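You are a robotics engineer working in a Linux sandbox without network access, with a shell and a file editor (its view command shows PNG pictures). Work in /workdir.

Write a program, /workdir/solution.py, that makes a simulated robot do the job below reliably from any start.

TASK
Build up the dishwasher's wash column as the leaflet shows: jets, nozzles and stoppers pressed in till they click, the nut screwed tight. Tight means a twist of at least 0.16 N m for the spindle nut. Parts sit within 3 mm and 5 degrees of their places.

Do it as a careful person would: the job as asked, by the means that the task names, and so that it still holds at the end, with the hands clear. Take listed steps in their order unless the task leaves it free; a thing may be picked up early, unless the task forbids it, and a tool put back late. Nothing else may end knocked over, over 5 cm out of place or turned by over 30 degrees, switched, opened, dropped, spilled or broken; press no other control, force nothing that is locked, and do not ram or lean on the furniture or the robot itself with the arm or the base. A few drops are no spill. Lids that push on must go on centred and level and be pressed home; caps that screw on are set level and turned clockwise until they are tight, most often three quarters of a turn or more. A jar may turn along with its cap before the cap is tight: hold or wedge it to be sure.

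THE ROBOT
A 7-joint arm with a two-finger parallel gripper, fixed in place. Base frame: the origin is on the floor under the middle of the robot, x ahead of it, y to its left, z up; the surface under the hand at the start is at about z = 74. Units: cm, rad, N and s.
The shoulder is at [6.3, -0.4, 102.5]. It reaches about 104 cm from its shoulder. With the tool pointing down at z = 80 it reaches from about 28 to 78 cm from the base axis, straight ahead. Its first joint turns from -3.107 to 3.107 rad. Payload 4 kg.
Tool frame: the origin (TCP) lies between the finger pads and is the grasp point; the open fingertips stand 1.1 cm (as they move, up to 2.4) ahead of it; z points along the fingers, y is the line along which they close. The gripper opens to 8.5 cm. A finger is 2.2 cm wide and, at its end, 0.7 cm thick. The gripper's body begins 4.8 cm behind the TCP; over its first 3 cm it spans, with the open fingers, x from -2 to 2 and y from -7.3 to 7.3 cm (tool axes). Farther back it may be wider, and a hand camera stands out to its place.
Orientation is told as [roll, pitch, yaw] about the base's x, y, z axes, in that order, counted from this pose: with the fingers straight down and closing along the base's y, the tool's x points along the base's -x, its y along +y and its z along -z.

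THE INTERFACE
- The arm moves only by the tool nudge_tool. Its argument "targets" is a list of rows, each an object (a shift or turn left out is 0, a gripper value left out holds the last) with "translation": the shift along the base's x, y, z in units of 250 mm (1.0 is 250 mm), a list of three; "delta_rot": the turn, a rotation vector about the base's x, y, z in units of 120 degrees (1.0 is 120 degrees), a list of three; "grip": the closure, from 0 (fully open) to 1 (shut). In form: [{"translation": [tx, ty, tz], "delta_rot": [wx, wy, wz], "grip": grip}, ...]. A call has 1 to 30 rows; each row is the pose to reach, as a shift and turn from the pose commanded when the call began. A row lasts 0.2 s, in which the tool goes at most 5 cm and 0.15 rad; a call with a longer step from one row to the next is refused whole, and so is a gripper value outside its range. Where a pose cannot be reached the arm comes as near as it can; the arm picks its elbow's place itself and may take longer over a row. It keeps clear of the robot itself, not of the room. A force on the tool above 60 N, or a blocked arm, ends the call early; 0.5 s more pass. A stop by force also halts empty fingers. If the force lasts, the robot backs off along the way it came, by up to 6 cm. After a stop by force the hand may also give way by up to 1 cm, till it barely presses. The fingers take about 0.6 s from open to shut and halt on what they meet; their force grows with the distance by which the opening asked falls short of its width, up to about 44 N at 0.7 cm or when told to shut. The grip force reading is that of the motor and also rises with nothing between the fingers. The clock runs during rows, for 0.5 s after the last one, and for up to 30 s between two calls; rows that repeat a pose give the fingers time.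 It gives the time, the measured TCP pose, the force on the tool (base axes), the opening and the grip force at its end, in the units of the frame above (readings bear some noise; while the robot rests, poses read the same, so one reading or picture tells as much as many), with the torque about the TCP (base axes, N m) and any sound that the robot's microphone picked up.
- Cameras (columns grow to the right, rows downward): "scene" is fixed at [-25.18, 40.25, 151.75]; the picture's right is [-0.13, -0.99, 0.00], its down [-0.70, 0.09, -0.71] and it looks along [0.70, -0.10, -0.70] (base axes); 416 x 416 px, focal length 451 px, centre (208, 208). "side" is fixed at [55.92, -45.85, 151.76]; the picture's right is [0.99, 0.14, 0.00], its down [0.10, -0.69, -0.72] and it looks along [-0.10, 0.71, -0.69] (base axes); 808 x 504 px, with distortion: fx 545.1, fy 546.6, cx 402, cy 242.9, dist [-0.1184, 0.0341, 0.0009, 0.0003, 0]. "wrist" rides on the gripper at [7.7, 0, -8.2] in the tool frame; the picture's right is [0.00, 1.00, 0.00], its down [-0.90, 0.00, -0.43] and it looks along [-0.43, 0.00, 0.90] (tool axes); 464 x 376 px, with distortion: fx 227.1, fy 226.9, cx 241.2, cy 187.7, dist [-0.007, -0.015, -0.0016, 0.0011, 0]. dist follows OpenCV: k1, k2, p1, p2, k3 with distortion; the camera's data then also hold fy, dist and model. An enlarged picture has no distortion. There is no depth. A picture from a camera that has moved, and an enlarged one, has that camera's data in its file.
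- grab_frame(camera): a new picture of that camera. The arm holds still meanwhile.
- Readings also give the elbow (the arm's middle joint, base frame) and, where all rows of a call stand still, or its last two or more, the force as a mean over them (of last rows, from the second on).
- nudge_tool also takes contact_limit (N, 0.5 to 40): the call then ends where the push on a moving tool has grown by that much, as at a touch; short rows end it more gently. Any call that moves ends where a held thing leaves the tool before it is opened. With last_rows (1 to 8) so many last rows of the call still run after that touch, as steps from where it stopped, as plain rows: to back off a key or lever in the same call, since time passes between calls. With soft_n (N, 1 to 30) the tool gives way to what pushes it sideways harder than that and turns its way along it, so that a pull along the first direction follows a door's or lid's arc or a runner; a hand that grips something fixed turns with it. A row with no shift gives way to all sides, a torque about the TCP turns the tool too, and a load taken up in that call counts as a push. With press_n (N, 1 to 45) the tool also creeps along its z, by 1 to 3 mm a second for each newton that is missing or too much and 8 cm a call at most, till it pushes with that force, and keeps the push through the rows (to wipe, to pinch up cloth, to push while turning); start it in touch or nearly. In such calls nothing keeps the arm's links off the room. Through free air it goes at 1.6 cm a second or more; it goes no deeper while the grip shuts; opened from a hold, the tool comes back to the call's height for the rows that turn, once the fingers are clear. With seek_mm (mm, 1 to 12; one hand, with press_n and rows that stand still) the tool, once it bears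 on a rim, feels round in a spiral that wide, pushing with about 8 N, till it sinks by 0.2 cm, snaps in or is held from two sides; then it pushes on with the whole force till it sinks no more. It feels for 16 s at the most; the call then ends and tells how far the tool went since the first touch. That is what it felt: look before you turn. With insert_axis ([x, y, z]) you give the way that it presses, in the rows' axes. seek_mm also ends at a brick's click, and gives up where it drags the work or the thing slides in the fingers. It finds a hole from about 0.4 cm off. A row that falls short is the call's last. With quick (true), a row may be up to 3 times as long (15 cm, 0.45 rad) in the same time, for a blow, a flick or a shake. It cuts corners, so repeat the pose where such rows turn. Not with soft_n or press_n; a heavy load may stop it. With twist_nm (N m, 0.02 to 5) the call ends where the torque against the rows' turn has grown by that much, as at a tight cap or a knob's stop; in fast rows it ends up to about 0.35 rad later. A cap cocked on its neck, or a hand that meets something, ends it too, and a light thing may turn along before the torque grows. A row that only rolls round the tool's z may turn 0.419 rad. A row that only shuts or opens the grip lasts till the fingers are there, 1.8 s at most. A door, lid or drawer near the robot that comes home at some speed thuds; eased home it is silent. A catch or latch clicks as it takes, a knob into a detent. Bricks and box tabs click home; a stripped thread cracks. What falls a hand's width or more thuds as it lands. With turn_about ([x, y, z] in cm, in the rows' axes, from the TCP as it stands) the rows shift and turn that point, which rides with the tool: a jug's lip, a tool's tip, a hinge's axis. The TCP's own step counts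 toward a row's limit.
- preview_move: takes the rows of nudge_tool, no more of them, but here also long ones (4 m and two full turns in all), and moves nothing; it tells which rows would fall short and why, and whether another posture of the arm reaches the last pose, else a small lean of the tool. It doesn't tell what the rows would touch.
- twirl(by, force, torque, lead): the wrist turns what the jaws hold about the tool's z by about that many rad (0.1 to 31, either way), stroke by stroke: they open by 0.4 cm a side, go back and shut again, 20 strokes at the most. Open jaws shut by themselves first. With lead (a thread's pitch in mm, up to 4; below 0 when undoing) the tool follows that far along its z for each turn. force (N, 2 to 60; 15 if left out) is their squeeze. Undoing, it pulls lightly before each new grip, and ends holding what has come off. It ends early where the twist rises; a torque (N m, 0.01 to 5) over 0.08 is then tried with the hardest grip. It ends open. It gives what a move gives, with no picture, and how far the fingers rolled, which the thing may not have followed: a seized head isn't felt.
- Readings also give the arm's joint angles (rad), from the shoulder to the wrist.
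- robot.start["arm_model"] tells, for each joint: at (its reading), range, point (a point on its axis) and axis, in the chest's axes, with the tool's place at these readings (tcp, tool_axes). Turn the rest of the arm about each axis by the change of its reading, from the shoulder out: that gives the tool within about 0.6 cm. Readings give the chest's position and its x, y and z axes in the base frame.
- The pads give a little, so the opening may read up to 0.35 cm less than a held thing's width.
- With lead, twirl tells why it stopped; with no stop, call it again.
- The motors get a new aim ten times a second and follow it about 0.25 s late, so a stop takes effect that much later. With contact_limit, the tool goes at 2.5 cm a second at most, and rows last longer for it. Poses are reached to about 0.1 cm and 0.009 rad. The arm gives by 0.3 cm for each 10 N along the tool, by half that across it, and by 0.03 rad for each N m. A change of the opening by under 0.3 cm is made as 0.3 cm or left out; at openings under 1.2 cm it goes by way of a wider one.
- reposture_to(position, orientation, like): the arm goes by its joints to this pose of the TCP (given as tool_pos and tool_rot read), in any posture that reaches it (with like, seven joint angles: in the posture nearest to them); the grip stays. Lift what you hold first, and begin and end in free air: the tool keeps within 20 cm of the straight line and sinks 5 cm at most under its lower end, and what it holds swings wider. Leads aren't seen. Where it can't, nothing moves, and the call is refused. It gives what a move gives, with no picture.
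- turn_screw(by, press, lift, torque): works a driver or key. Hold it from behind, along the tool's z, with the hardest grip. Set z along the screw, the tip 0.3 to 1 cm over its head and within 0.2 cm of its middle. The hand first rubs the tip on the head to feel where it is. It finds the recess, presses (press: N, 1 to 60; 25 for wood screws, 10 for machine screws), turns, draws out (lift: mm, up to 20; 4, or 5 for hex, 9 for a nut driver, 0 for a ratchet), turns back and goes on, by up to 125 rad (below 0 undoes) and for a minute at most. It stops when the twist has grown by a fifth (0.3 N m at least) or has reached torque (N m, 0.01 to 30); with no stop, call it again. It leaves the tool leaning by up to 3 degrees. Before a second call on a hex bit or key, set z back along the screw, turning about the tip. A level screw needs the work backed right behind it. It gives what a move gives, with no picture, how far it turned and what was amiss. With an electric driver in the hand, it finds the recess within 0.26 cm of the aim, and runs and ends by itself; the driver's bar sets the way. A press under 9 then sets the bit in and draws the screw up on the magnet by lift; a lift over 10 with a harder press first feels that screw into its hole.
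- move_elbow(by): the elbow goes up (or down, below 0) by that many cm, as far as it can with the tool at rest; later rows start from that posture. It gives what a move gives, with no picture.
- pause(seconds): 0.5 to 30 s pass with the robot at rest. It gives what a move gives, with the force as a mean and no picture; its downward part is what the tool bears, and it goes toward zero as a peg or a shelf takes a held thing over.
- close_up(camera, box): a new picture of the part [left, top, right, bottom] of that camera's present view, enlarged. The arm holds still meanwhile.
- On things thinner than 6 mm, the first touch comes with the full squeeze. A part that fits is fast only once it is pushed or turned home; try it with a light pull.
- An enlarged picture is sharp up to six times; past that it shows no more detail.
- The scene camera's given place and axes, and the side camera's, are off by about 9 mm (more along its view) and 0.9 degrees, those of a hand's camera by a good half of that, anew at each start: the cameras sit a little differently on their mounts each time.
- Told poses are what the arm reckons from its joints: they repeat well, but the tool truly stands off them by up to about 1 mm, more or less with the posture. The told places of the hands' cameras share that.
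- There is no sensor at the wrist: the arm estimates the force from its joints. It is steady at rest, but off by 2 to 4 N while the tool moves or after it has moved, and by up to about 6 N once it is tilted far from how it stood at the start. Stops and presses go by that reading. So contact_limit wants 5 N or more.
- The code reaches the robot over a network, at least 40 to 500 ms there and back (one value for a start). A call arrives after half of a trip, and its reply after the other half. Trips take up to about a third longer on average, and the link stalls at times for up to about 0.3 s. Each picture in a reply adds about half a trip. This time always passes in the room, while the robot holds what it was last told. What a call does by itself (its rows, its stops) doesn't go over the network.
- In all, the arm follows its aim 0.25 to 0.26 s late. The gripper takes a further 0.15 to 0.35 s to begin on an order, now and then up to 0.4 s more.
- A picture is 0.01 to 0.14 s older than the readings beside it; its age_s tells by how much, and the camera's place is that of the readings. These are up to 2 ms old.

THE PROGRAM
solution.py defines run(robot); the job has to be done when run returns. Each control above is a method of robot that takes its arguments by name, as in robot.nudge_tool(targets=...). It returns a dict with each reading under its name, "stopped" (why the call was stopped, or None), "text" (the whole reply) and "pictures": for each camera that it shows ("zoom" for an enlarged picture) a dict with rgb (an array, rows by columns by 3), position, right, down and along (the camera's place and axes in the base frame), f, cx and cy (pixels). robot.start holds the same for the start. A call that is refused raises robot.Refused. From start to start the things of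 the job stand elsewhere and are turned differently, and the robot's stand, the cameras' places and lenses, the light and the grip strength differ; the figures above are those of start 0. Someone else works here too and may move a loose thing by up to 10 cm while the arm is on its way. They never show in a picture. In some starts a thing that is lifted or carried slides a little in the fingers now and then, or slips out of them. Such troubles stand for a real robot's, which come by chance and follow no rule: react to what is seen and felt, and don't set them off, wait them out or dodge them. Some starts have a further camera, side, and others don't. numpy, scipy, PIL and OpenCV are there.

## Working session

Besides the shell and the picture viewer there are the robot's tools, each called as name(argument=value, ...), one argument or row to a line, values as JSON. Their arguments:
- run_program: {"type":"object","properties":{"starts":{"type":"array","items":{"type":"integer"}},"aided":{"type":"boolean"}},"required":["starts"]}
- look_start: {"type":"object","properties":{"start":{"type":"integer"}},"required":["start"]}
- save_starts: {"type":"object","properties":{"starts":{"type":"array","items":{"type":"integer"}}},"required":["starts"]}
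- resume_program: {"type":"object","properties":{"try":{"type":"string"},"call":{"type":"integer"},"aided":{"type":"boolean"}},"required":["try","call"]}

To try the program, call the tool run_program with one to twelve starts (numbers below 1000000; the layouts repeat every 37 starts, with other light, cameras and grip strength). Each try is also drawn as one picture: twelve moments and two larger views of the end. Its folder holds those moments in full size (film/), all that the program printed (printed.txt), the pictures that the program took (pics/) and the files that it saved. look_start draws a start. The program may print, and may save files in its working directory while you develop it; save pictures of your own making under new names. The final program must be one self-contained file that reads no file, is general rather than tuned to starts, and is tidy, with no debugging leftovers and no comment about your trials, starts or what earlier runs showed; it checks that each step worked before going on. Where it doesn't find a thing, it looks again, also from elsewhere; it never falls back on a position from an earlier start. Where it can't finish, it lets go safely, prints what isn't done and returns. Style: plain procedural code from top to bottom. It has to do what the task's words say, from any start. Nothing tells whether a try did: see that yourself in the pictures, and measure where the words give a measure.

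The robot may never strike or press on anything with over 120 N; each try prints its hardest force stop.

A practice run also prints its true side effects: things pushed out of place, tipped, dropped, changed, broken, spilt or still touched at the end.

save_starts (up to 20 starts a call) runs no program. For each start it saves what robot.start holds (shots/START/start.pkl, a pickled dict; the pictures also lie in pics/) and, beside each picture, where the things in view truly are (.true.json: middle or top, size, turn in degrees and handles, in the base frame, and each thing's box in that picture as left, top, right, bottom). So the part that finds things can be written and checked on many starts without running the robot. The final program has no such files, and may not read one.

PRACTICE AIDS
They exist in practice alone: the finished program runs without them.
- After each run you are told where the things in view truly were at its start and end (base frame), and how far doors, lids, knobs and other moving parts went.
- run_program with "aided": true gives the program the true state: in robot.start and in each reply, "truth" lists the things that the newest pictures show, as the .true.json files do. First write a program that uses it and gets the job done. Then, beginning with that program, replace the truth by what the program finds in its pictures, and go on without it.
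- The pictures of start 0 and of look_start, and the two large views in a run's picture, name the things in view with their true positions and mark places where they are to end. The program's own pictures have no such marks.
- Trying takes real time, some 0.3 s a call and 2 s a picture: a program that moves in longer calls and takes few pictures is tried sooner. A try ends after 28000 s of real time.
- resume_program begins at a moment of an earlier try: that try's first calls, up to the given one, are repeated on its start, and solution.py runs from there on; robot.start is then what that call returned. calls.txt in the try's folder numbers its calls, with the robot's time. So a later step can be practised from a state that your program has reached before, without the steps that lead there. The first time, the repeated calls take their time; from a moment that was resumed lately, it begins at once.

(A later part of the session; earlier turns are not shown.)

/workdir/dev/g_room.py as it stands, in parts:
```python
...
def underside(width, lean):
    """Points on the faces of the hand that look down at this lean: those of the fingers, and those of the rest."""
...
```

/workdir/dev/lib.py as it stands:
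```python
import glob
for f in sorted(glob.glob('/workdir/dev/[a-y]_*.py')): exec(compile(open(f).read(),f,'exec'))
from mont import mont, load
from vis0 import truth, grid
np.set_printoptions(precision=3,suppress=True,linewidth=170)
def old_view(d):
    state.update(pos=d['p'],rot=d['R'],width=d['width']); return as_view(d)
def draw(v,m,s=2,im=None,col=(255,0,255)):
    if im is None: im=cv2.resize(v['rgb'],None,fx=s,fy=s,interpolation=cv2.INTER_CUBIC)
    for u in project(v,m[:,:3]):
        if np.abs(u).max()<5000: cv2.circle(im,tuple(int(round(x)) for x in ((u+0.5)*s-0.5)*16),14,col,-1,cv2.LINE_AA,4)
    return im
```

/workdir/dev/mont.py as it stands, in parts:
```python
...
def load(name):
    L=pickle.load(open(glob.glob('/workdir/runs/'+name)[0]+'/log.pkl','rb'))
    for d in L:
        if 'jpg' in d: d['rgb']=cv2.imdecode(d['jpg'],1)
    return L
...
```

run_program(
  starts=[1,2,3,4,5,6,10,11,12,13],
)

```text
start 1: the program ran to its end; ended at 224 s after 161 calls; force stops 0; side effects: none; picture: runs/012_start1/film.png
truly, at the start (base frame, cm): wash column middle [47.3, 18.9, 81.1], turned -126.0 degrees; filter cup middle [48.5, 47.7, 76.1], turned 87.0 degrees; filter cup middle [74.7, 20.6, 76.1], turned -180.0 degrees; drain bung middle [74.1, 10.8, 76.2], turned -72.0 degrees; slip ring middle [29.0, 29.7, 74.8], turned -45.0 degrees; slip ring middle [61.4, 5.1, 74.8], turned 122.0 degrees; spacer bush middle [31.6, 35.0, 75.2], turned -93.0 degrees; wash arm middle [27.9, 47.7, 76.5], turned 45.0 degrees; rinse arm middle [78.1, 2.8, 76.1], turned -136.0 degrees; wash jet middle [21.3, 32.1, 75.2], turned 23.0 degrees; wash jet middle [19.3, 28.7, 74.8], turned 170.0 degrees; wash jet middle [26.3, 60.9, 74.8],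 turned 164.0 degrees; wash jet middle [30.1, 57.4, 74.8], turned -27.0 degrees; arm stopper middle [38.2, 48.1, 75.6], turned -45.0 degrees; arm stopper middle [39.2, 53.0, 75.4], turned -35.0 degrees; rinse nozzle middle [60.3, -3.8, 75.1], turned 139.0 degrees
truly, at the end (base frame, cm): wash column middle [47.3, 18.9, 81.1], turned -126.0 degrees; filter cup middle [48.5, 47.7, 76.1], turned 87.0 degrees; filter cup middle [74.7, 20.6, 76.1], turned -180.0 degrees; drain bung middle [74.1, 10.8, 76.2], turned -72.0 degrees; slip ring middle [29.0, 29.7, 74.8], turned -45.0 degrees; slip ring middle [61.4, 5.1, 74.8], turned 122.0 degrees; spacer bush middle [31.6, 35.0, 75.2], turned -93.0 degrees; wash arm middle [27.9, 47.7, 76.5], turned 45.0 degrees; rinse arm middle [78.1, 2.8, 76.1], turned -136.0 degrees; wash jet middle [21.3, 32.1, 75.2], turned 23.0 degrees; wash jet middle [19.3, 28.7, 74.8], turned 170.0 degrees; wash jet middle [26.3, 60.9, 74.8], turned 164.0 degrees; wash jet middle [30.1, 57.4, 74.8], turned -27.0 degrees; arm stopper middle [38.2, 48.1, 75.6], turned -45.0 degrees; arm stopper middle [39.2, 53.0, 75.4], turned -35.0 degrees; rinse nozzle middle [60.3, -3.8, 75.1], turned 139.0 degrees

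start 2: the program ran to its end; ended at 264 s after 164 calls; force stops 0; side effects: none; picture: runs/012_start2/film.png
truly, at the start (base frame, cm): wash column middle [50.6, 39.4, 81.1], turned 58.0 degrees; filter cup middle [41.5, 53.5, 76.1], turned -12.0 degrees; filter cup middle [67.0, 30.6, 76.1], turned 43.0 degrees; drain bung middle [74.7, 28.5, 76.2], turned -89.0 degrees; slip ring middle [32.7, 51.7, 74.8], turned 144.0 degrees; slip ring middle [66.2, 11.8, 74.8], turned -63.0 degrees; spacer bush middle [40.5, 45.7, 74.8], turned 153.0 degrees; wash arm middle [27.9, 61.9, 76.5], turned 45.0 degrees; rinse arm middle [73.2, 16.6, 76.2], turned 45.0 degrees; wash jet middle [24.9, 45.0, 75.2], turned 67.0 degrees; wash jet middle [18.2, 44.8, 74.8], turned -88.0 degrees; wash jet middle [17.1, 68.4, 74.8], turned -135.0 degrees; wash jet middle [26.8, 67.9, 74.8], turned 5.0 degrees; arm stopper middle [27.4, 73.7, 75.0], turned 105.0 degrees; arm stopper middle [41.7, 65.8, 75.6], turned -45.0 degrees; rinse nozzle middle [64.3, 14.5, 75.1], turned -85.0 degrees
truly, at the end (base frame, cm): wash column middle [50.6, 39.4, 81.1], turned 58.0 degrees; filter cup middle [41.5, 53.5, 76.1], turned -12.0 degrees; filter cup middle [67.0, 30.6, 76.1], turned 43.0 degrees; drain bung middle [74.7, 28.5, 76.2], turned -89.0 degrees; slip ring middle [32.7, 51.7, 74.8], turned 144.0 degrees; slip ring middle [66.2, 11.8, 74.8], turned -63.0 degrees; spacer bush middle [40.5, 45.7, 74.8], turned 153.0 degrees; wash arm middle [27.9, 61.9, 76.5], turned 45.0 degrees; rinse arm middle [73.2, 16.6, 76.2], turned 45.0 degrees; wash jet middle [24.9, 45.0, 75.2], turned 67.0 degrees; wash jet middle [18.2, 44.8, 74.8], turned -88.0 degrees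; wash jet middle [17.1, 68.4, 74.8], turned -135.0 degrees; arm stopper middle [27.4, 73.7, 75.0], turned 105.0 degrees; arm stopper middle [41.7, 65.8, 75.6], turned -45.0 degrees; rinse nozzle middle [64.3, 14.5, 75.1], turned -85.0 degrees; rinse nozzle middle [77.8, 5.1, 74.7], turned -177.0 degrees

start 3: the program ran to its end; ended at 221 s after 151 calls; force stops 0; side effects: none; picture: runs/012_start3/film.png
truly, at the start (base frame, cm): wash column middle [52.5, 29.3, 81.1], turned -42.0 degrees; filter cup middle [44.7, 47.3, 76.1], turned 165.0 degrees; filter cup middle [76.9, 26.5, 76.1], turned 152.0 degrees; drain bung middle [77.2, 16.6, 76.2], turned 139.0 degrees; slip ring middle [33.2, 30.2, 74.8], turned 3.0 degrees; slip ring middle [64.5, 8.2, 74.8], turned 93.0 degrees; spacer bush middle [34.5, 36.5, 75.2], turned -118.0 degrees; wash arm middle [31.4, 51.3, 76.5], turned 45.0 degrees; rinse arm middle [76.7, 6.0, 76.2], turned 45.0 degrees; wash jet middle [29.2, 34.4, 75.2], turned 143.0 degrees; wash jet middle [24.7, 30.6, 74.8], turned 167.0 degrees; wash jet middle [26.0, 62.9, 74.8], turned 155.0 degrees; wash jet middle [39.0, 43.8, 75.2], turned -51.0 degrees; arm stopper middle [23.8, 55.9, 75.0], turned -124.0 degrees; arm stopper middle [45.2, 55.2, 75.6], turned -45.0 degrees; rinse nozzle middle [74.8, -7.3, 74.7], turned 48.0 degrees
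truly, at the end (base frame, cm): wash column middle [52.5, 29.3, 81.1], turned -42.0 degrees; filter cup middle [44.7, 47.3, 76.1], turned 165.0 degrees; filter cup middle [76.9, 26.5, 76.1], turned 152.0 degrees; drain bung middle [82.2, 21.3, 75.6], turned 137.0 degrees; slip ring middle [33.2, 30.2, 74.8], turned 3.0 degrees; slip ring middle [64.5, 8.2, 74.8], turned 93.0 degrees; spacer bush middle [34.5, 36.5, 75.2], turned -118.0 degrees; wash arm middle [31.4, 51.3, 76.5], turned 45.0 degrees; rinse arm middle [76.7, 6.0, 76.2], turned 45.0 degrees; wash jet middle [29.2, 34.4, 75.2], turned 143.0 degrees; wash jet middle [24.7, 30.6, 74.8], turned 167.0 degrees; wash jet middle [26.0, 62.9, 74.8], turned 155.0 degrees; wash jet middle [39.0, 43.8, 75.2], turned -51.0 degrees; arm stopper middle [23.8, 55.9, 75.0], turned -124.0 degrees; arm stopper middle [45.2, 55.2, 75.6], turned -45.0 degrees; rinse nozzle middle [74.8, -7.3, 74.7], turned 48.0 degrees

start 4: the program ran to its end; ended at 216 s after 151 calls; force stops 0; side effects: none; picture: runs/012_start4/film.png
truly, at the start (base frame, cm): wash column middle [42.2, 37.5, 81.1], turned -62.0 degrees; filter cup middle [33.7, 56.2, 76.1], turned -2.0 degrees; filter cup middle [64.1, 36.1, 76.1], turned 50.0 degrees; drain bung middle [69.3, 29.7, 76.2], turned -45.0 degrees; slip ring middle [20.1, 41.4, 74.8], turned 154.0 degrees; slip ring middle [54.1, 18.6, 74.8], turned -111.0 degrees; spacer bush middle [29.7, 51.6, 75.2], turned -45.0 degrees; wash arm middle [30.9, 71.9, 76.4], turned 43.0 degrees; rinse arm middle [66.1, 16.6, 76.2], turned 45.0 degrees; wash jet middle [10.0, 64.2, 74.8], turned -47.0 degrees; wash jet middle [13.6, 49.7, 75.2], turned 83.0 degrees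; wash jet middle [17.3, 69.4, 74.8], turned 73.0 degrees; wash jet middle [21.3, 71.4, 74.8], turned -179.0 degrees; arm stopper middle [12.6, 67.8, 75.0], turned 97.0 degrees; arm stopper middle [34.6, 65.8, 75.6], turned -45.0 degrees; rinse nozzle middle [52.7, 8.7, 75.1], turned 120.0 degrees
truly, at the end (base frame, cm): wash column middle [42.2, 37.5, 81.1], turned -62.0 degrees; filter cup middle [33.7, 56.2, 76.1], turned -2.0 degrees; filter cup middle [64.1, 36.1, 76.1], turned 50.0 degrees; drain bung middle [69.3, 29.7, 76.2], turned -45.0 degrees; slip ring middle [20.1, 41.4, 74.8], turned 154.0 degrees; slip ring middle [54.1, 18.6, 74.8], turned -111.0 degrees; spacer bush middle [29.7, 51.6, 75.2], turned -45.0 degrees; wash arm middle [30.9, 71.9, 76.4], turned 43.0 degrees; rinse arm middle [66.1, 16.6, 76.2], turned 45.0 degrees; wash jet middle [10.0, 64.2, 74.8], turned -47.0 degrees; wash jet middle [13.6, 49.7, 75.2], turned 83.0 degrees; wash jet middle [17.3, 69.4, 74.8], turned 73.0 degrees; wash jet middle [21.3, 71.4, 74.8], turned -179.0 degrees; arm stopper middle [12.6, 67.8, 75.0], turned 97.0 degrees; arm stopper middle [34.6, 65.8, 75.6], turned -45.0 degrees; rinse nozzle middle [52.7, 8.7, 75.1], turned 120.0 degrees

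start 5: the program ran to its end; ended at 241 s after 156 calls; force stops 0; side effects: none; picture: runs/012_start5/film.png
truly, at the start (base frame, cm): wash column middle [53.8, 29.6, 81.1], turned -44.0 degrees; filter cup middle [48.6, 69.6, 75.7], turned 154.0 degrees; filter cup middle [70.8, 21.4, 76.1], turned 50.0 degrees; drain bung middle [79.9, 19.1, 76.2], turned -45.0 degrees; slip ring middle [33.8, 32.3, 74.8], turned 48.0 degrees; slip ring middle [58.7, 7.1, 74.8], turned -45.0 degrees; spacer bush middle [41.7, 42.6, 75.2], turned -103.0 degrees; wash arm middle [28.1, 50.9, 76.4], turned 54.0 degrees; rinse arm middle [76.7, 6.0, 76.2], turned 45.0 degrees; wash jet middle [29.5, 35.7, 75.2], turned 138.0 degrees; wash jet middle [33.8, 39.6, 75.2], turned 117.0 degrees; wash jet middle [34.6, 44.6, 75.7], turned -45.0 degrees; wash jet middle [42.4, 48.5, 75.2], turned 104.0 degrees; arm stopper middle [23.9, 60.8, 75.0], turned -34.0 degrees; arm stopper middle [34.8, 49.9, 75.4], turned -158.0 degrees; rinse nozzle middle [60.6, -0.3, 75.2], turned 91.0 degrees
truly, at the end (base frame, cm): wash column middle [53.8, 29.6, 81.1], turned -44.0 degrees; filter cup middle [48.6, 69.6, 75.7], turned 154.0 degrees; filter cup middle [70.8, 21.4, 76.1], turned 50.0 degrees; drain bung middle [79.9, 19.1, 76.2], turned -45.0 degrees; slip ring middle [33.8, 32.3, 74.8], turned 48.0 degrees; slip ring middle [58.7, 7.1, 74.8], turned -45.0 degrees; spacer bush middle [41.7, 42.6, 75.2], turned -103.0 degrees; wash arm middle [28.1, 50.9, 76.4], turned 54.0 degrees; rinse arm middle [76.7, 6.0, 76.2], turned 45.0 degrees; wash jet middle [29.5, 35.7, 75.2], turned 138.0 degrees; wash jet middle [33.8, 39.6, 75.2], turned 117.0 degrees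; wash jet middle [34.6, 44.6, 75.7], turned -45.0 degrees; wash jet middle [42.4, 48.5, 75.2], turned 104.0 degrees; arm stopper middle [23.9, 60.8, 75.0], turned -34.0 degrees; arm stopper middle [34.8, 49.9, 75.4], turned -158.0 degrees; rinse nozzle middle [60.6, -0.3, 75.2], turned 91.0 degrees

start 6: the program ran to its end; ended at 250 s after 150 calls; force stops 0; side effects: none; picture: runs/012_start6/film.png
truly, at the start (base frame, cm): wash column middle [50.8, 36.9, 81.1], turned -48.0 degrees; filter cup middle [45.2, 60.1, 76.1], turned -45.0 degrees; filter cup middle [71.5, 36.7, 76.1], turned 50.0 degrees; drain bung middle [74.7, 24.4, 76.2], turned -89.0 degrees; slip ring middle [34.4, 53.0, 74.8], turned 156.0 degrees; slip ring middle [70.3, 0.3, 74.4], turned 70.0 degrees; spacer bush middle [38.6, 45.4, 74.8], turned 156.0 degrees; wash arm middle [27.9, 61.9, 76.5], turned 45.0 degrees; rinse arm middle [73.2, 16.6, 76.2], turned 45.0 degrees; wash jet middle [29.9, 48.9, 75.2], turned 84.0 degrees; wash jet middle [26.3, 54.5, 75.2], turned 177.0 degrees; wash jet middle [30.0, 58.3, 75.2], turned 0.0 degrees; wash jet middle [39.5, 59.6, 75.2], turned 82.0 degrees; arm stopper middle [25.7, 74.2, 75.0], turned 4.0 degrees; arm stopper middle [23.8, 69.6, 75.0], turned 50.0 degrees; rinse nozzle middle [58.8, 19.1, 75.1], turned 109.0 degrees
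truly, at the end (base frame, cm): wash column middle [50.8, 36.9, 81.1], turned -48.0 degrees; filter cup middle [45.2, 60.1, 76.1], turned -45.0 degrees; filter cup middle [71.5, 36.7, 76.1], turned 50.0 degrees; drain bung middle [74.7, 24.4, 76.2], turned -89.0 degrees; slip ring middle [34.4, 53.0, 74.8], turned 156.0 degrees; slip ring middle [70.3, 0.3, 74.4], turned 70.0 degrees; spacer bush middle [38.6, 45.4, 74.8], turned 156.0 degrees; wash arm middle [27.9, 61.9, 76.5], turned 45.0 degrees; rinse arm middle [73.2, 16.6, 76.2], turned 45.0 degrees; wash jet middle [29.9, 48.9, 75.2], turned 84.0 degrees; wash jet middle [26.3, 54.5, 75.2], turned 177.0 degrees; wash jet middle [30.0, 58.3, 75.2], turned 0.0 degrees; wash jet middle [39.5, 59.6, 75.2], turned 82.0 degrees; arm stopper middle [25.7, 74.2, 75.0], turned 4.0 degrees; arm stopper middle [23.8, 69.6, 75.0], turned 50.0 degrees; rinse nozzle middle [58.8, 19.1, 75.1], turned 109.0 degrees

start 10: the program ran to its end; ended at 221 s after 154 calls; force stops 0; side effects: none; picture: runs/012_start10/film.png
truly, at the start (base frame, cm): wash column middle [53.3, 28.2, 81.1], turned 12.0 degrees; filter cup middle [52.3, 53.1, 76.1], turned -45.0 degrees; filter cup middle [74.2, 23.9, 76.1], turned -113.0 degrees; drain bung middle [80.5, 21.9, 76.2], turned 156.0 degrees; slip ring middle [37.6, 34.9, 74.8], turned 4.0 degrees; slip ring middle [60.7, 9.9, 74.8], turned 15.0 degrees; spacer bush middle [46.0, 46.3, 75.2], turned -70.0 degrees; wash arm middle [35.0, 54.8, 76.5], turned 45.0 degrees; rinse arm middle [80.3, 9.6, 76.2], turned 45.0 degrees; wash jet middle [37.1, 41.7, 75.2], turned 147.0 degrees; wash jet middle [24.6, 37.8, 74.8], turned 152.0 degrees;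 wash jet middle [34.1, 65.0, 74.8], turned -63.0 degrees; wash jet middle [41.7, 51.6, 75.7], turned -45.0 degrees; arm stopper middle [28.6, 62.0, 75.0], turned 53.0 degrees; arm stopper middle [48.8, 58.7, 75.6], turned -45.0 degrees; rinse nozzle middle [67.3, 16.0, 75.1], turned -38.0 degrees
truly, at the end (base frame, cm): wash column middle [53.3, 28.2, 81.1], turned 12.0 degrees; filter cup middle [52.3, 53.1, 76.1], turned -45.0 degrees; filter cup middle [74.2, 23.9, 76.1], turned -113.0 degrees; drain bung middle [80.5, 21.9, 76.2], turned 156.0 degrees; slip ring middle [37.6, 34.9, 74.8], turned 4.0 degrees; slip ring middle [60.7, 9.9, 74.8], turned 15.0 degrees; spacer bush middle [46.0, 46.3, 75.2], turned -70.0 degrees; wash arm middle [35.0, 54.8, 76.5], turned 45.0 degrees; rinse arm middle [80.3, 9.6, 76.2], turned 45.0 degrees; wash jet middle [37.1, 41.7, 75.2], turned 147.0 degrees; wash jet middle [24.6, 37.8, 74.8], turned 152.0 degrees; wash jet middle [34.1, 65.0, 74.8], turned -63.0 degrees; wash jet middle [41.7, 51.6, 75.7], turned -45.0 degrees; arm stopper middle [28.6, 62.0, 75.0], turned 53.0 degrees; arm stopper middle [48.8, 58.7, 75.6], turned -45.0 degrees; rinse nozzle middle [67.3, 16.0, 75.1], turned -38.0 degrees

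start 11: the program ran to its end; ended at 226 s after 161 calls; force stops 0; side effects: none; picture: runs/012_start11/film.png
truly, at the start (base frame, cm): wash column middle [49.3, 38.3, 81.1], turned 87.0 degrees; filter cup middle [43.1, 55.5, 76.1], turned -20.0 degrees; filter cup middle [69.0, 34.1, 76.1], turned -156.0 degrees; drain bung middle [73.0, 26.9, 76.2], turned 28.0 degrees; slip ring middle [29.5, 45.1, 74.8], turned -33.0 degrees; slip ring middle [53.0, 16.1, 74.8], turned 71.0 degrees; spacer bush middle [38.4, 50.6, 75.2], turned 139.0 degrees; wash arm middle [27.9, 61.9, 76.5], turned 45.0 degrees; rinse arm middle [73.2, 16.6, 76.2], turned 45.0 degrees; wash jet middle [24.0, 48.1, 75.7], turned -45.0 degrees; wash jet middle [27.1, 54.2, 75.2], turned 0.0 degrees; wash jet middle [32.1, 61.0, 75.2], turned 113.0 degrees; wash jet middle [35.9, 55.9, 75.2], turned 32.0 degrees; arm stopper middle [29.5, 57.1, 75.4], turned -151.0 degrees; arm stopper middle [20.6, 69.3, 75.0], turned 68.0 degrees; rinse nozzle middle [59.0, 8.8, 75.1], turned 34.0 degrees
truly, at the end (base frame, cm): wash column middle [49.3, 38.3, 81.1], turned 87.0 degrees; filter cup middle [43.1, 55.5, 76.1], turned -20.0 degrees; filter cup middle [69.0, 34.1, 76.1], turned -156.0 degrees; drain bung middle [73.0, 26.9, 76.2], turned 28.0 degrees; slip ring middle [29.5, 45.1, 74.8], turned -33.0 degrees; slip ring middle [53.0, 16.1, 74.8], turned 71.0 degrees; spacer bush middle [38.4, 50.6, 75.2], turned 139.0 degrees; wash arm middle [27.9, 61.9, 76.5], turned 45.0 degrees; rinse arm middle [73.2, 16.6, 76.2], turned 45.0 degrees; wash jet middle [24.0, 48.1, 75.7], turned -45.0 degrees; wash jet middle [27.1, 54.2, 75.2], turned 0.0 degrees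; wash jet middle [32.1, 61.0, 75.2], turned 113.0 degrees; wash jet middle [35.9, 55.9, 75.2], turned 32.0 degrees; arm stopper middle [29.5, 57.1, 75.4], turned -151.0 degrees; arm stopper middle [20.6, 69.3, 75.0], turned 68.0 degrees; rinse nozzle middle [59.0, 8.8, 75.1], turned 34.0 degrees

start 12: the program ran to its end; ended at 206 s after 152 calls; force stops 0; side effects: none; picture: runs/012_start12/film.png
truly, at the start (base frame, cm): wash column middle [58.7, 30.5, 81.1], turned -43.0 degrees; filter cup middle [49.3, 47.3, 76.1], turned -82.0 degrees; filter cup middle [94.9, 26.3, 75.7], turned -5.0 degrees; drain bung middle [83.4, 22.7, 76.2], turned -45.0 degrees; slip ring middle [36.7, 35.9, 74.8], turned 36.0 degrees; slip ring middle [62.3, 7.2, 74.8], turned -125.0 degrees; spacer bush middle [43.8, 44.6, 75.2], turned -45.0 degrees; wash arm middle [35.0, 54.8, 76.5], turned 45.0 degrees; rinse arm middle [80.3, 9.6, 76.2], turned 45.0 degrees; wash jet middle [37.1, 41.8, 75.2], turned -98.0 degrees; wash jet middle [31.6, 37.8, 75.2], turned 146.0 degrees; wash jet middle [26.1, 59.2, 74.8], turned 61.0 degrees; wash jet middle [29.6, 64.4, 74.8], turned 159.0 degrees; arm stopper middle [44.4, 57.3, 75.5], turned -68.0 degrees; arm stopper middle [42.1, 48.8, 75.4], turned 123.0 degrees; rinse nozzle middle [74.5, 9.0, 75.1], turned 140.0 degrees
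truly, at the end (base frame, cm): wash column middle [58.7, 30.5, 81.1], turned -43.0 degrees; filter cup middle [49.3, 47.3, 76.1], turned -82.0 degrees; filter cup middle [94.9, 26.3, 75.7], turned -5.0 degrees; drain bung middle [83.4, 22.7, 76.2], turned -45.0 degrees; slip ring middle [36.7, 35.9, 74.8], turned 36.0 degrees; slip ring middle [62.3, 7.2, 74.8], turned -125.0 degrees; spacer bush middle [43.8, 44.6, 75.2], turned -45.0 degrees; wash arm middle [35.0, 54.8, 76.5], turned 45.0 degrees; rinse arm middle [80.3, 9.6, 76.2], turned 45.0 degrees; wash jet middle [37.1, 41.8, 75.2], turned -98.0 degrees; wash jet middle [31.6, 37.8, 75.2], turned 146.0 degrees; wash jet middle [26.1, 59.2, 74.8], turned 61.0 degrees; wash jet middle [29.6, 64.4, 74.8], turned 159.0 degrees; arm stopper middle [44.4, 57.3, 75.5], turned -68.0 degrees; arm stopper middle [42.1, 48.8, 75.4], turned 123.0 degrees; rinse nozzle middle [74.5, 9.0, 75.1], turned 140.0 degrees

start 13: the program ran to its end; ended at 231 s after 152 calls; force stops 0; side effects: none; picture: runs/012_start13/film.png
truly, at the start (base frame, cm): wash column middle [51.3, 25.8, 81.1], turned -45.0 degrees; filter cup middle [40.2, 41.4, 76.1], turned -17.0 degrees; filter cup middle [71.4, 19.8, 76.1], turned -45.0 degrees; drain bung middle [76.6, 16.7, 76.2], turned -57.0 degrees; slip ring middle [29.0, 29.7, 74.8], turned -45.0 degrees; slip ring middle [54.6, 1.6, 74.8], turned 93.0 degrees; spacer bush middle [37.6, 24.0, 74.8], turned -119.0 degrees; wash arm middle [27.9, 47.7, 76.5], turned 45.0 degrees; rinse arm middle [73.2, 2.5, 76.2], turned 45.0 degrees; wash jet middle [25.9, 31.7, 75.2], turned 55.0 degrees; wash jet middle [15.6, 42.1, 75.1], turned 107.0 degrees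; wash jet middle [23.5, 59.0, 74.8], turned 122.0 degrees; wash jet middle [24.7, 53.1, 74.8], turned 109.0 degrees; arm stopper middle [19.8, 56.1, 75.0], turned -45.0 degrees; arm stopper middle [44.5, 51.6, 75.4], turned -118.0 degrees; rinse nozzle middle [64.5, -1.6, 75.1], turned -147.0 degrees
truly, at the end (base frame, cm): wash column middle [51.3, 25.8, 81.1], turned -45.0 degrees; filter cup middle [40.2, 41.4, 76.1], turned -17.0 degrees; filter cup middle [71.4, 19.8, 76.1], turned -45.0 degrees; drain bung middle [76.6, 16.7, 76.2], turned -57.0 degrees; slip ring middle [29.0, 29.7, 74.8], turned -45.0 degrees; slip ring middle [54.6, 1.6, 74.8], turned 93.0 degrees; spacer bush middle [37.6, 24.0, 74.8], turned -119.0 degrees; wash arm middle [27.9, 47.7, 76.5], turned 45.0 degrees; rinse arm middle [73.2, 2.5, 76.2], turned 45.0 degrees; wash jet middle [25.9, 31.7, 75.2], turned 55.0 degrees; wash jet middle [15.6, 42.1, 75.1], turned 107.0 degrees; wash jet middle [23.5, 59.0, 74.8], turned 122.0 degrees; wash jet middle [24.7, 53.1, 74.8], turned 109.0 degrees; arm stopper middle [19.8, 56.1, 75.0], turned -45.0 degrees; arm stopper middle [44.5, 51.6, 75.4], turned -118.0 degrees; rinse nozzle middle [64.5, -1.6, 75.1], turned -147.0 degrees
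```

```bash
cd /workdir; for s in 1 2 3 4 5 6 10 11 12 13; do echo "== $s" $(grep -c elbow runs/012_start$s/out.txt) $(grep -A1 straight runs/012_start$s/out.txt | tail -1) $(grep -E "^True|^False" runs/012_start$s/out.txt); grep -E "missing [1-9]|Traceback|Error|share 0\.[0-5]" runs/012_start$s/out.txt | cut -c1-130; done; grep bung runs/012_start3/out.txt | cut -c1-150; cd dev; python3 mont.py 012_start3 bung 4 0.6
```

```text
== 1 6 [1.154, 0.236, -0.014, 1.414, 0.003, 1.492, 1.974] True [-0.42 0.47 -1.49 0.02 0. -0. ] [47.23 18.93 77.51]
  identify cup [74.63 20.53 76.51] 2 71 share 0.43 (array([74.41, 20.75, 76.42]), array([-0.03, -0.  ,  1.  ])) t 198.1 [0.899, 0.
  identify cup [55.03  5.33 76.51] 2 73 share 0.14 (array([54.53,  4.71, 76.08]), array([-0.02, -0.02,  1.  ])) t 203.8 [0.143, 0.
  identify cup [70.83 64.73 76.51] 2 75 share 0.05 (array([69.44, 62.99, 78.49]), array([-0.72,  0.24,  0.65])) t 214.9 [1.243, 0.
cup missing 1
== 2 9 [1.021, 0.412, -0.03, 1.159, 0.014, 1.569, 2.094] True [-0.19 0.6 -0.05 0. -0.01 0. ] [50.7 39.3 76.98]
  identify ring [40.5  45.5  74.68] 2 59 share 0.42 (array([39.2 , 46.91, 74.42]), array([-0.71,  0.7 ,  0.08])) t 203.3 [1.079, 0
  identify ring [64.7  21.7  74.68] 2 61 share 0.57 (array([65.45, 20.76, 72.1 ]), array([-0.71,  0.7 , -0.07])) t 210.9 [0.524, 1
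== 3 4 [-0.316, 0.459, 0.038, 1.023, -0.016, 1.662, -1.559] True [-0.11 -0.3 0.02 0. 0.01 0. ] [52.44 29.24 77.04]
== 4 6 [1.072, 0.279, -0.049, 1.353, 0.014, 1.506, 2.023] True [ 0.16 0.05 -0.37 0. -0.01 0. ] [42.15 37.42 77.07]
== 5 5 [1.119, 0.339, -0.024, 1.269, 0.007, 1.532, 2.0] True [-0.03 0.3 -0.31 0.01 -0. 0. ] [53.74 29.47 77.13]
  identify cup [61.94 12.47 76.13] 2 71 share 0.31 (array([61.36, 12.6 , 73.02]), array([-0.02, -0.02,  1.  ])) t 219.9 [0.274, 0.
== 6 3 [0.44, 0.419, -0.272, 1.168, 0.108, 1.567, 2.454] True [-0.37 0.61 0.25 0. 0.01 -0.01] [50.86 36.82 77.03]
== 10 5 [0.323, 0.461, -0.037, 1.021, 0.017, 1.66, 1.562] True [-0.21 -0.04 -0.46 -0. -0. -0. ] [53.28 28.39 77.1 ]
== 11 8 [0.199, 0.461, 0.005, 1.025, -0.005, 1.656, 1.58] True [ 0.1 0.07 0.07 0. -0. -0. ] [49.36 38.27 76.98]
  identify cup [61.36 23.07 75.98] 2 69 share 0.19 (array([61.15, 23.81, 74.72]), array([-0.01, -0.02,  1.  ])) t 202.8 [0.33, 0.9
== 12 7 [1.089, 0.281, -0.016, 1.349, 0.005, 1.508, 2.037] True [ 0.16 0.49 -0.26 0.01 -0. -0. ] [58.64 30.46 77.17]
== 13 5 [0.951, 0.264, -0.037, 1.375, 0.01, 1.501, 2.154] True [-0.43 -0.37 0.85 0. -0. 0.01] [51.19 25.83 77.09]
  identify bung [76.84 16.84 77.04] 2 53 share 0.86 (array([77.17, 16.52, 76.44]), array([0.04, 0.04, 1.  ])) t 162.5 [-0.175, 0.86, -0.042, 1.384, -0
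bung missing 0
```

View /workdir/m.png

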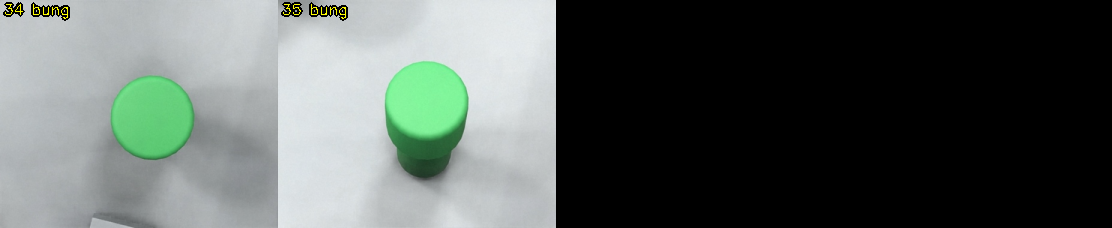

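```bash
cd /workdir; ls runs/012_start3 runs/012_start3/film; tail -n 42 runs/012_start3/calls.txt | cut -c1-200; grep -n -B2 -A3 contact runs/012_start1/calls.txt | cut -c1-250; grep -E "ring|bush" runs/012_start2/out.txt | cut -c1-150
```

```text
runs/012_start3:
calls.txt
film
film.png
log.pkl
out.txt
pics
printed.txt
solution.py

runs/012_start3/film:
00_0s.png
01_13s.png
02_24s.png
03_43s.png
04_59s.png
05_75s.png
06_87s.png
07_117s.png
08_143s.png
09_172s.png
10_194s.png
11_221s.png
110 162.5 s nudge_tool
111 162.8 s close_up
112 164.9 s nudge_tool
113 165.1 s close_up
114 166.9 s nudge_tool
115 167.1 s close_up
116 171.7 s nudge_tool
117 171.9 s close_up
118 173.5 s nudge_tool
119 173.7 s close_up
120 175.8 s nudge_tool
121 176.1 s close_up
122 177.8 s nudge_tool
123 178.1 s close_up
124 183.4 s nudge_tool
125 183.7 s close_up
126 186.2 s nudge_tool
127 186.5 s close_up
128 189.0 s nudge_tool
129 189.2 s close_up
130 191.2 s nudge_tool
131 191.4 s close_up
132 193.9 s nudge_tool
133 194.1 s close_up
134 195.9 s nudge_tool
135 196.1 s close_up
136 198.7 s nudge_tool
137 199.0 s close_up
138 200.9 s nudge_tool
139 201.1 s close_up
140 206.0 s nudge_tool
141 206.3 s close_up
142 207.9 s nudge_tool
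143 208.2 s close_up
144 213.3 s nudge_tool
145 213.6 s close_up
146 215.4 s nudge_tool
147 215.7 s close_up
148 218.0 s nudge_tool
149 218.3 s close_up
150 220.2 s nudge_tool
151 220.4 s close_up
  identify ring [32.9  51.5  74.68] 2 55 share 0.91 (array([32.89, 51.59, 74.94]), array([0.  , 0.01, 1.  ])) t 189.3 [1.201, 0.88, 0.159, 1.155, -0.1
  identify ring [59.9  24.5  74.68] 2 57 share 0.63 (array([59.92, 24.54, 75.61]), array([ 0.  , -0.02,  1.  ])) t 196.5 [0.6, 0.915, 0.307, 1.101, -0
  identify ring [40.5  45.5  74.68] 2 59 share 0.42 (array([39.2 , 46.91, 74.42]), array([-0.71,  0.7 ,  0.08])) t 203.3 [1.079, 0.88, 0.286, 1.175, -
  identify ring [64.7  21.7  74.68] 2 61 share 0.57 (array([65.45, 20.76, 72.1 ]), array([-0.71,  0.7 , -0.07])) t 210.9 [0.524, 1.033, 0.426, 0.864, 
ring missing 0
  identify bush [40.7  45.5  75.08] 2 63 share 0.87 (array([40.63, 45.59, 74.98]), array([0., 0., 1.])) t 218.7 [1.077, 0.876, 0.288, 1.168, -0.244, 1
bush missing 0
```

View /workdir/runs/012_start3/film.png

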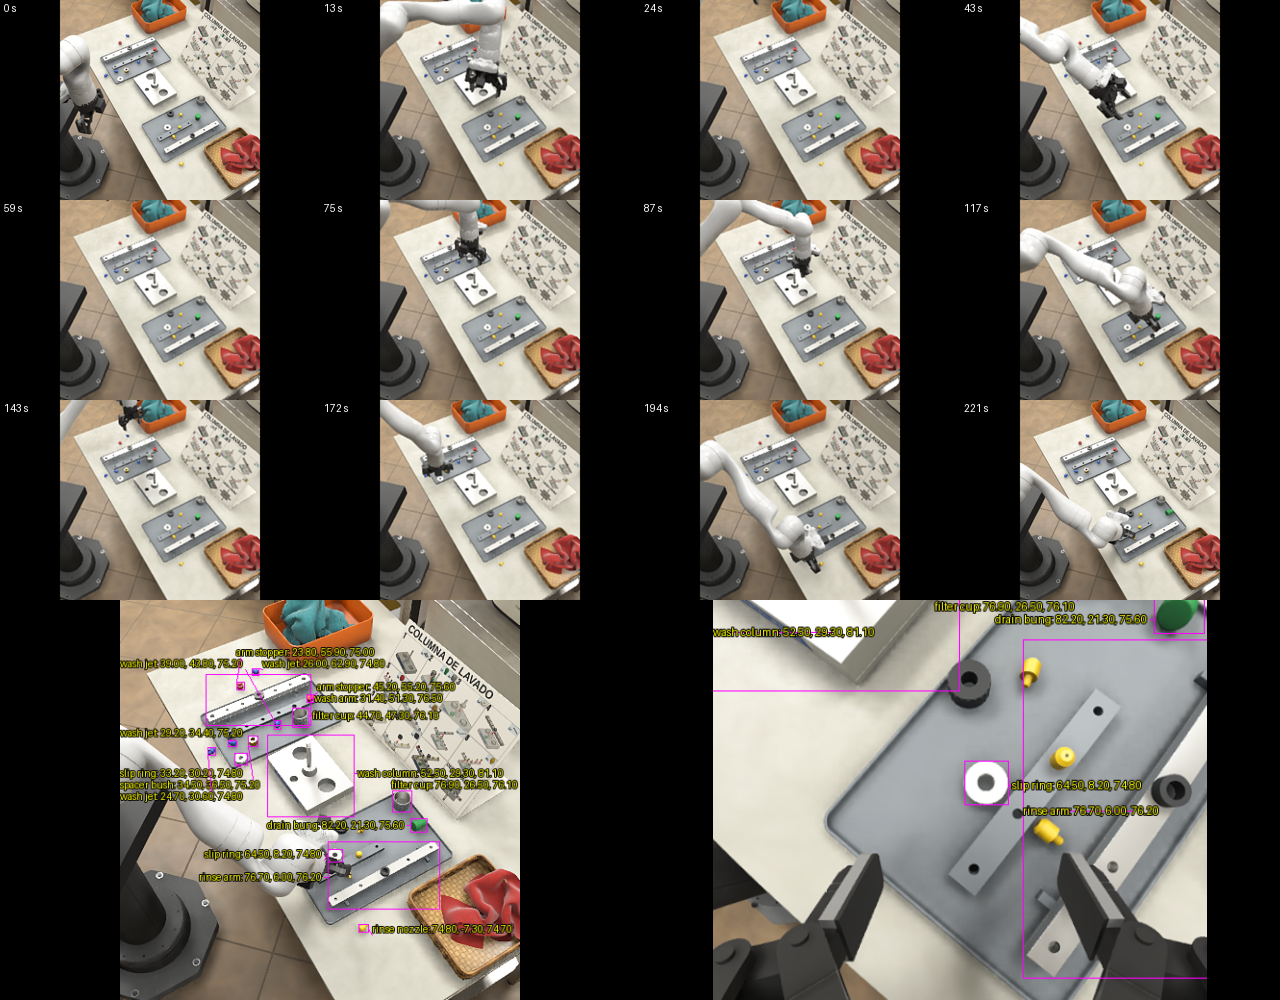

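```bash
cd /workdir/dev; cat > t20.py <<'E'
from lib import *
L=load('012_start3')
for i,d in enumerate(L[33:-1],33):
    pts=np.vstack(underside(8.5,0))@d['R'].T+d['p']
    b=np.array([77.2,16.6,77.5])
    print(i,d['tag'],d['p'].round(1),'lowest %.1f'%pts[:,2].min(),'nearest %.1f'%np.linalg.norm(pts-b,axis=1).min(), 'tcp %.1f'%np.linalg.norm(d['p']-b))
E
python3 t20.py; python3 mont.py 012_start2 ring 4 0.6; sed -n '/feel\|^5[0-9] \|^6[0-9] /p' ../runs/012_start1/calls.txt | tr '\n' ';'
```

```text
33 stopper [52.5 44.2 82. ] lowest 80.5 nearest 28.3 tcp 37.3
34 bung [74.3 12.6 88. ] lowest 86.6 nearest 11.1 tcp 11.6
35 bung [70.   5.5 84. ] lowest 82.5 nearest 13.7 tcp 14.7
36 ring [61.6  4.1 85.6] lowest 84.2 nearest 19.4 tcp 21.6
37 ring [61.4 -4.6 81.6] lowest 80.1 nearest 23.6 tcp 26.7
38 ring [35.2 25.9 85.6] lowest 84.2 nearest 37.1 tcp 43.7
39 ring [31.5 33.2 84.3] lowest 83.2 nearest 43.4 tcp 49.1
40 bush [35.5 28.8 88. ] lowest 86.8 nearest 38.2 tcp 44.7
41 bush [34.  39.7 84.8] lowest 83.7 nearest 43.1 tcp 49.6
42 nozzle [63.5 -1.7 88. ] lowest 86.9 nearest 22.1 tcp 25.2
43 nozzle [70.6  6.7 84.9] lowest 83.8 nearest 12.8 tcp 14.1
44 nozzle [65.1  9.9 88. ] lowest 86.9 nearest 14.4 tcp 17.4
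45 nozzle [62.4  5.1 82.1] lowest 80.6 nearest 16.5 tcp 19.3
46 nozzle [ 70.8 -10.5  86. ] lowest 84.7 nearest 25.2 tcp 29.1
47 nozzle [ 64.5 -15.8  82.1] lowest 80.6 nearest 31.6 tcp 35.1
48 nozzle [67.2  5.3 86.1] lowest 84.7 nearest 16.0 tcp 17.4
49 nozzle [62.3 -1.3 82. ] lowest 80.5 nearest 22.2 tcp 23.7
50 cup [45.2 42.4 86.9] lowest 85.5 nearest 36.1 tcp 42.2
51 cup [44.2 50.6 85.7] lowest 84.6 nearest 42.9 tcp 48.1
52 cup [74.8 22.3 87. ] lowest 85.6 nearest 8.8 tcp 11.3
53 cup [71.6 14.5 82.9] lowest 81.4 nearest 5.7 tcp 8.1
54 nut [61.6 11.4 86. ] lowest 84.6 nearest 14.5 tcp 18.4
55 nut [62.7  2.6 81.9] lowest 80.4 nearest 16.6 tcp 20.7
50 41.6 s close_up;51 42.5 s nudge_tool;52 42.6 s close_up;53 43.7 s nudge_tool;54 43.8 s close_up;55 48.9 s nudge_tool;56 49.8 s nudge_tool;57 51.6 s move_elbow;58 51.7 s close_up;59 51.9 s close_up;60 52.0 s close_up;61 55.1 s nudge_tool;62 55.3 s close_up;63 58.5 s nudge_tool;64 58.6 s close_up;65 61.7 s nudge_tool;66 61.8 s close_up;67 62.0 s close_up;68 62.2 s close_up;69 67.0 s nudge_tool;
```

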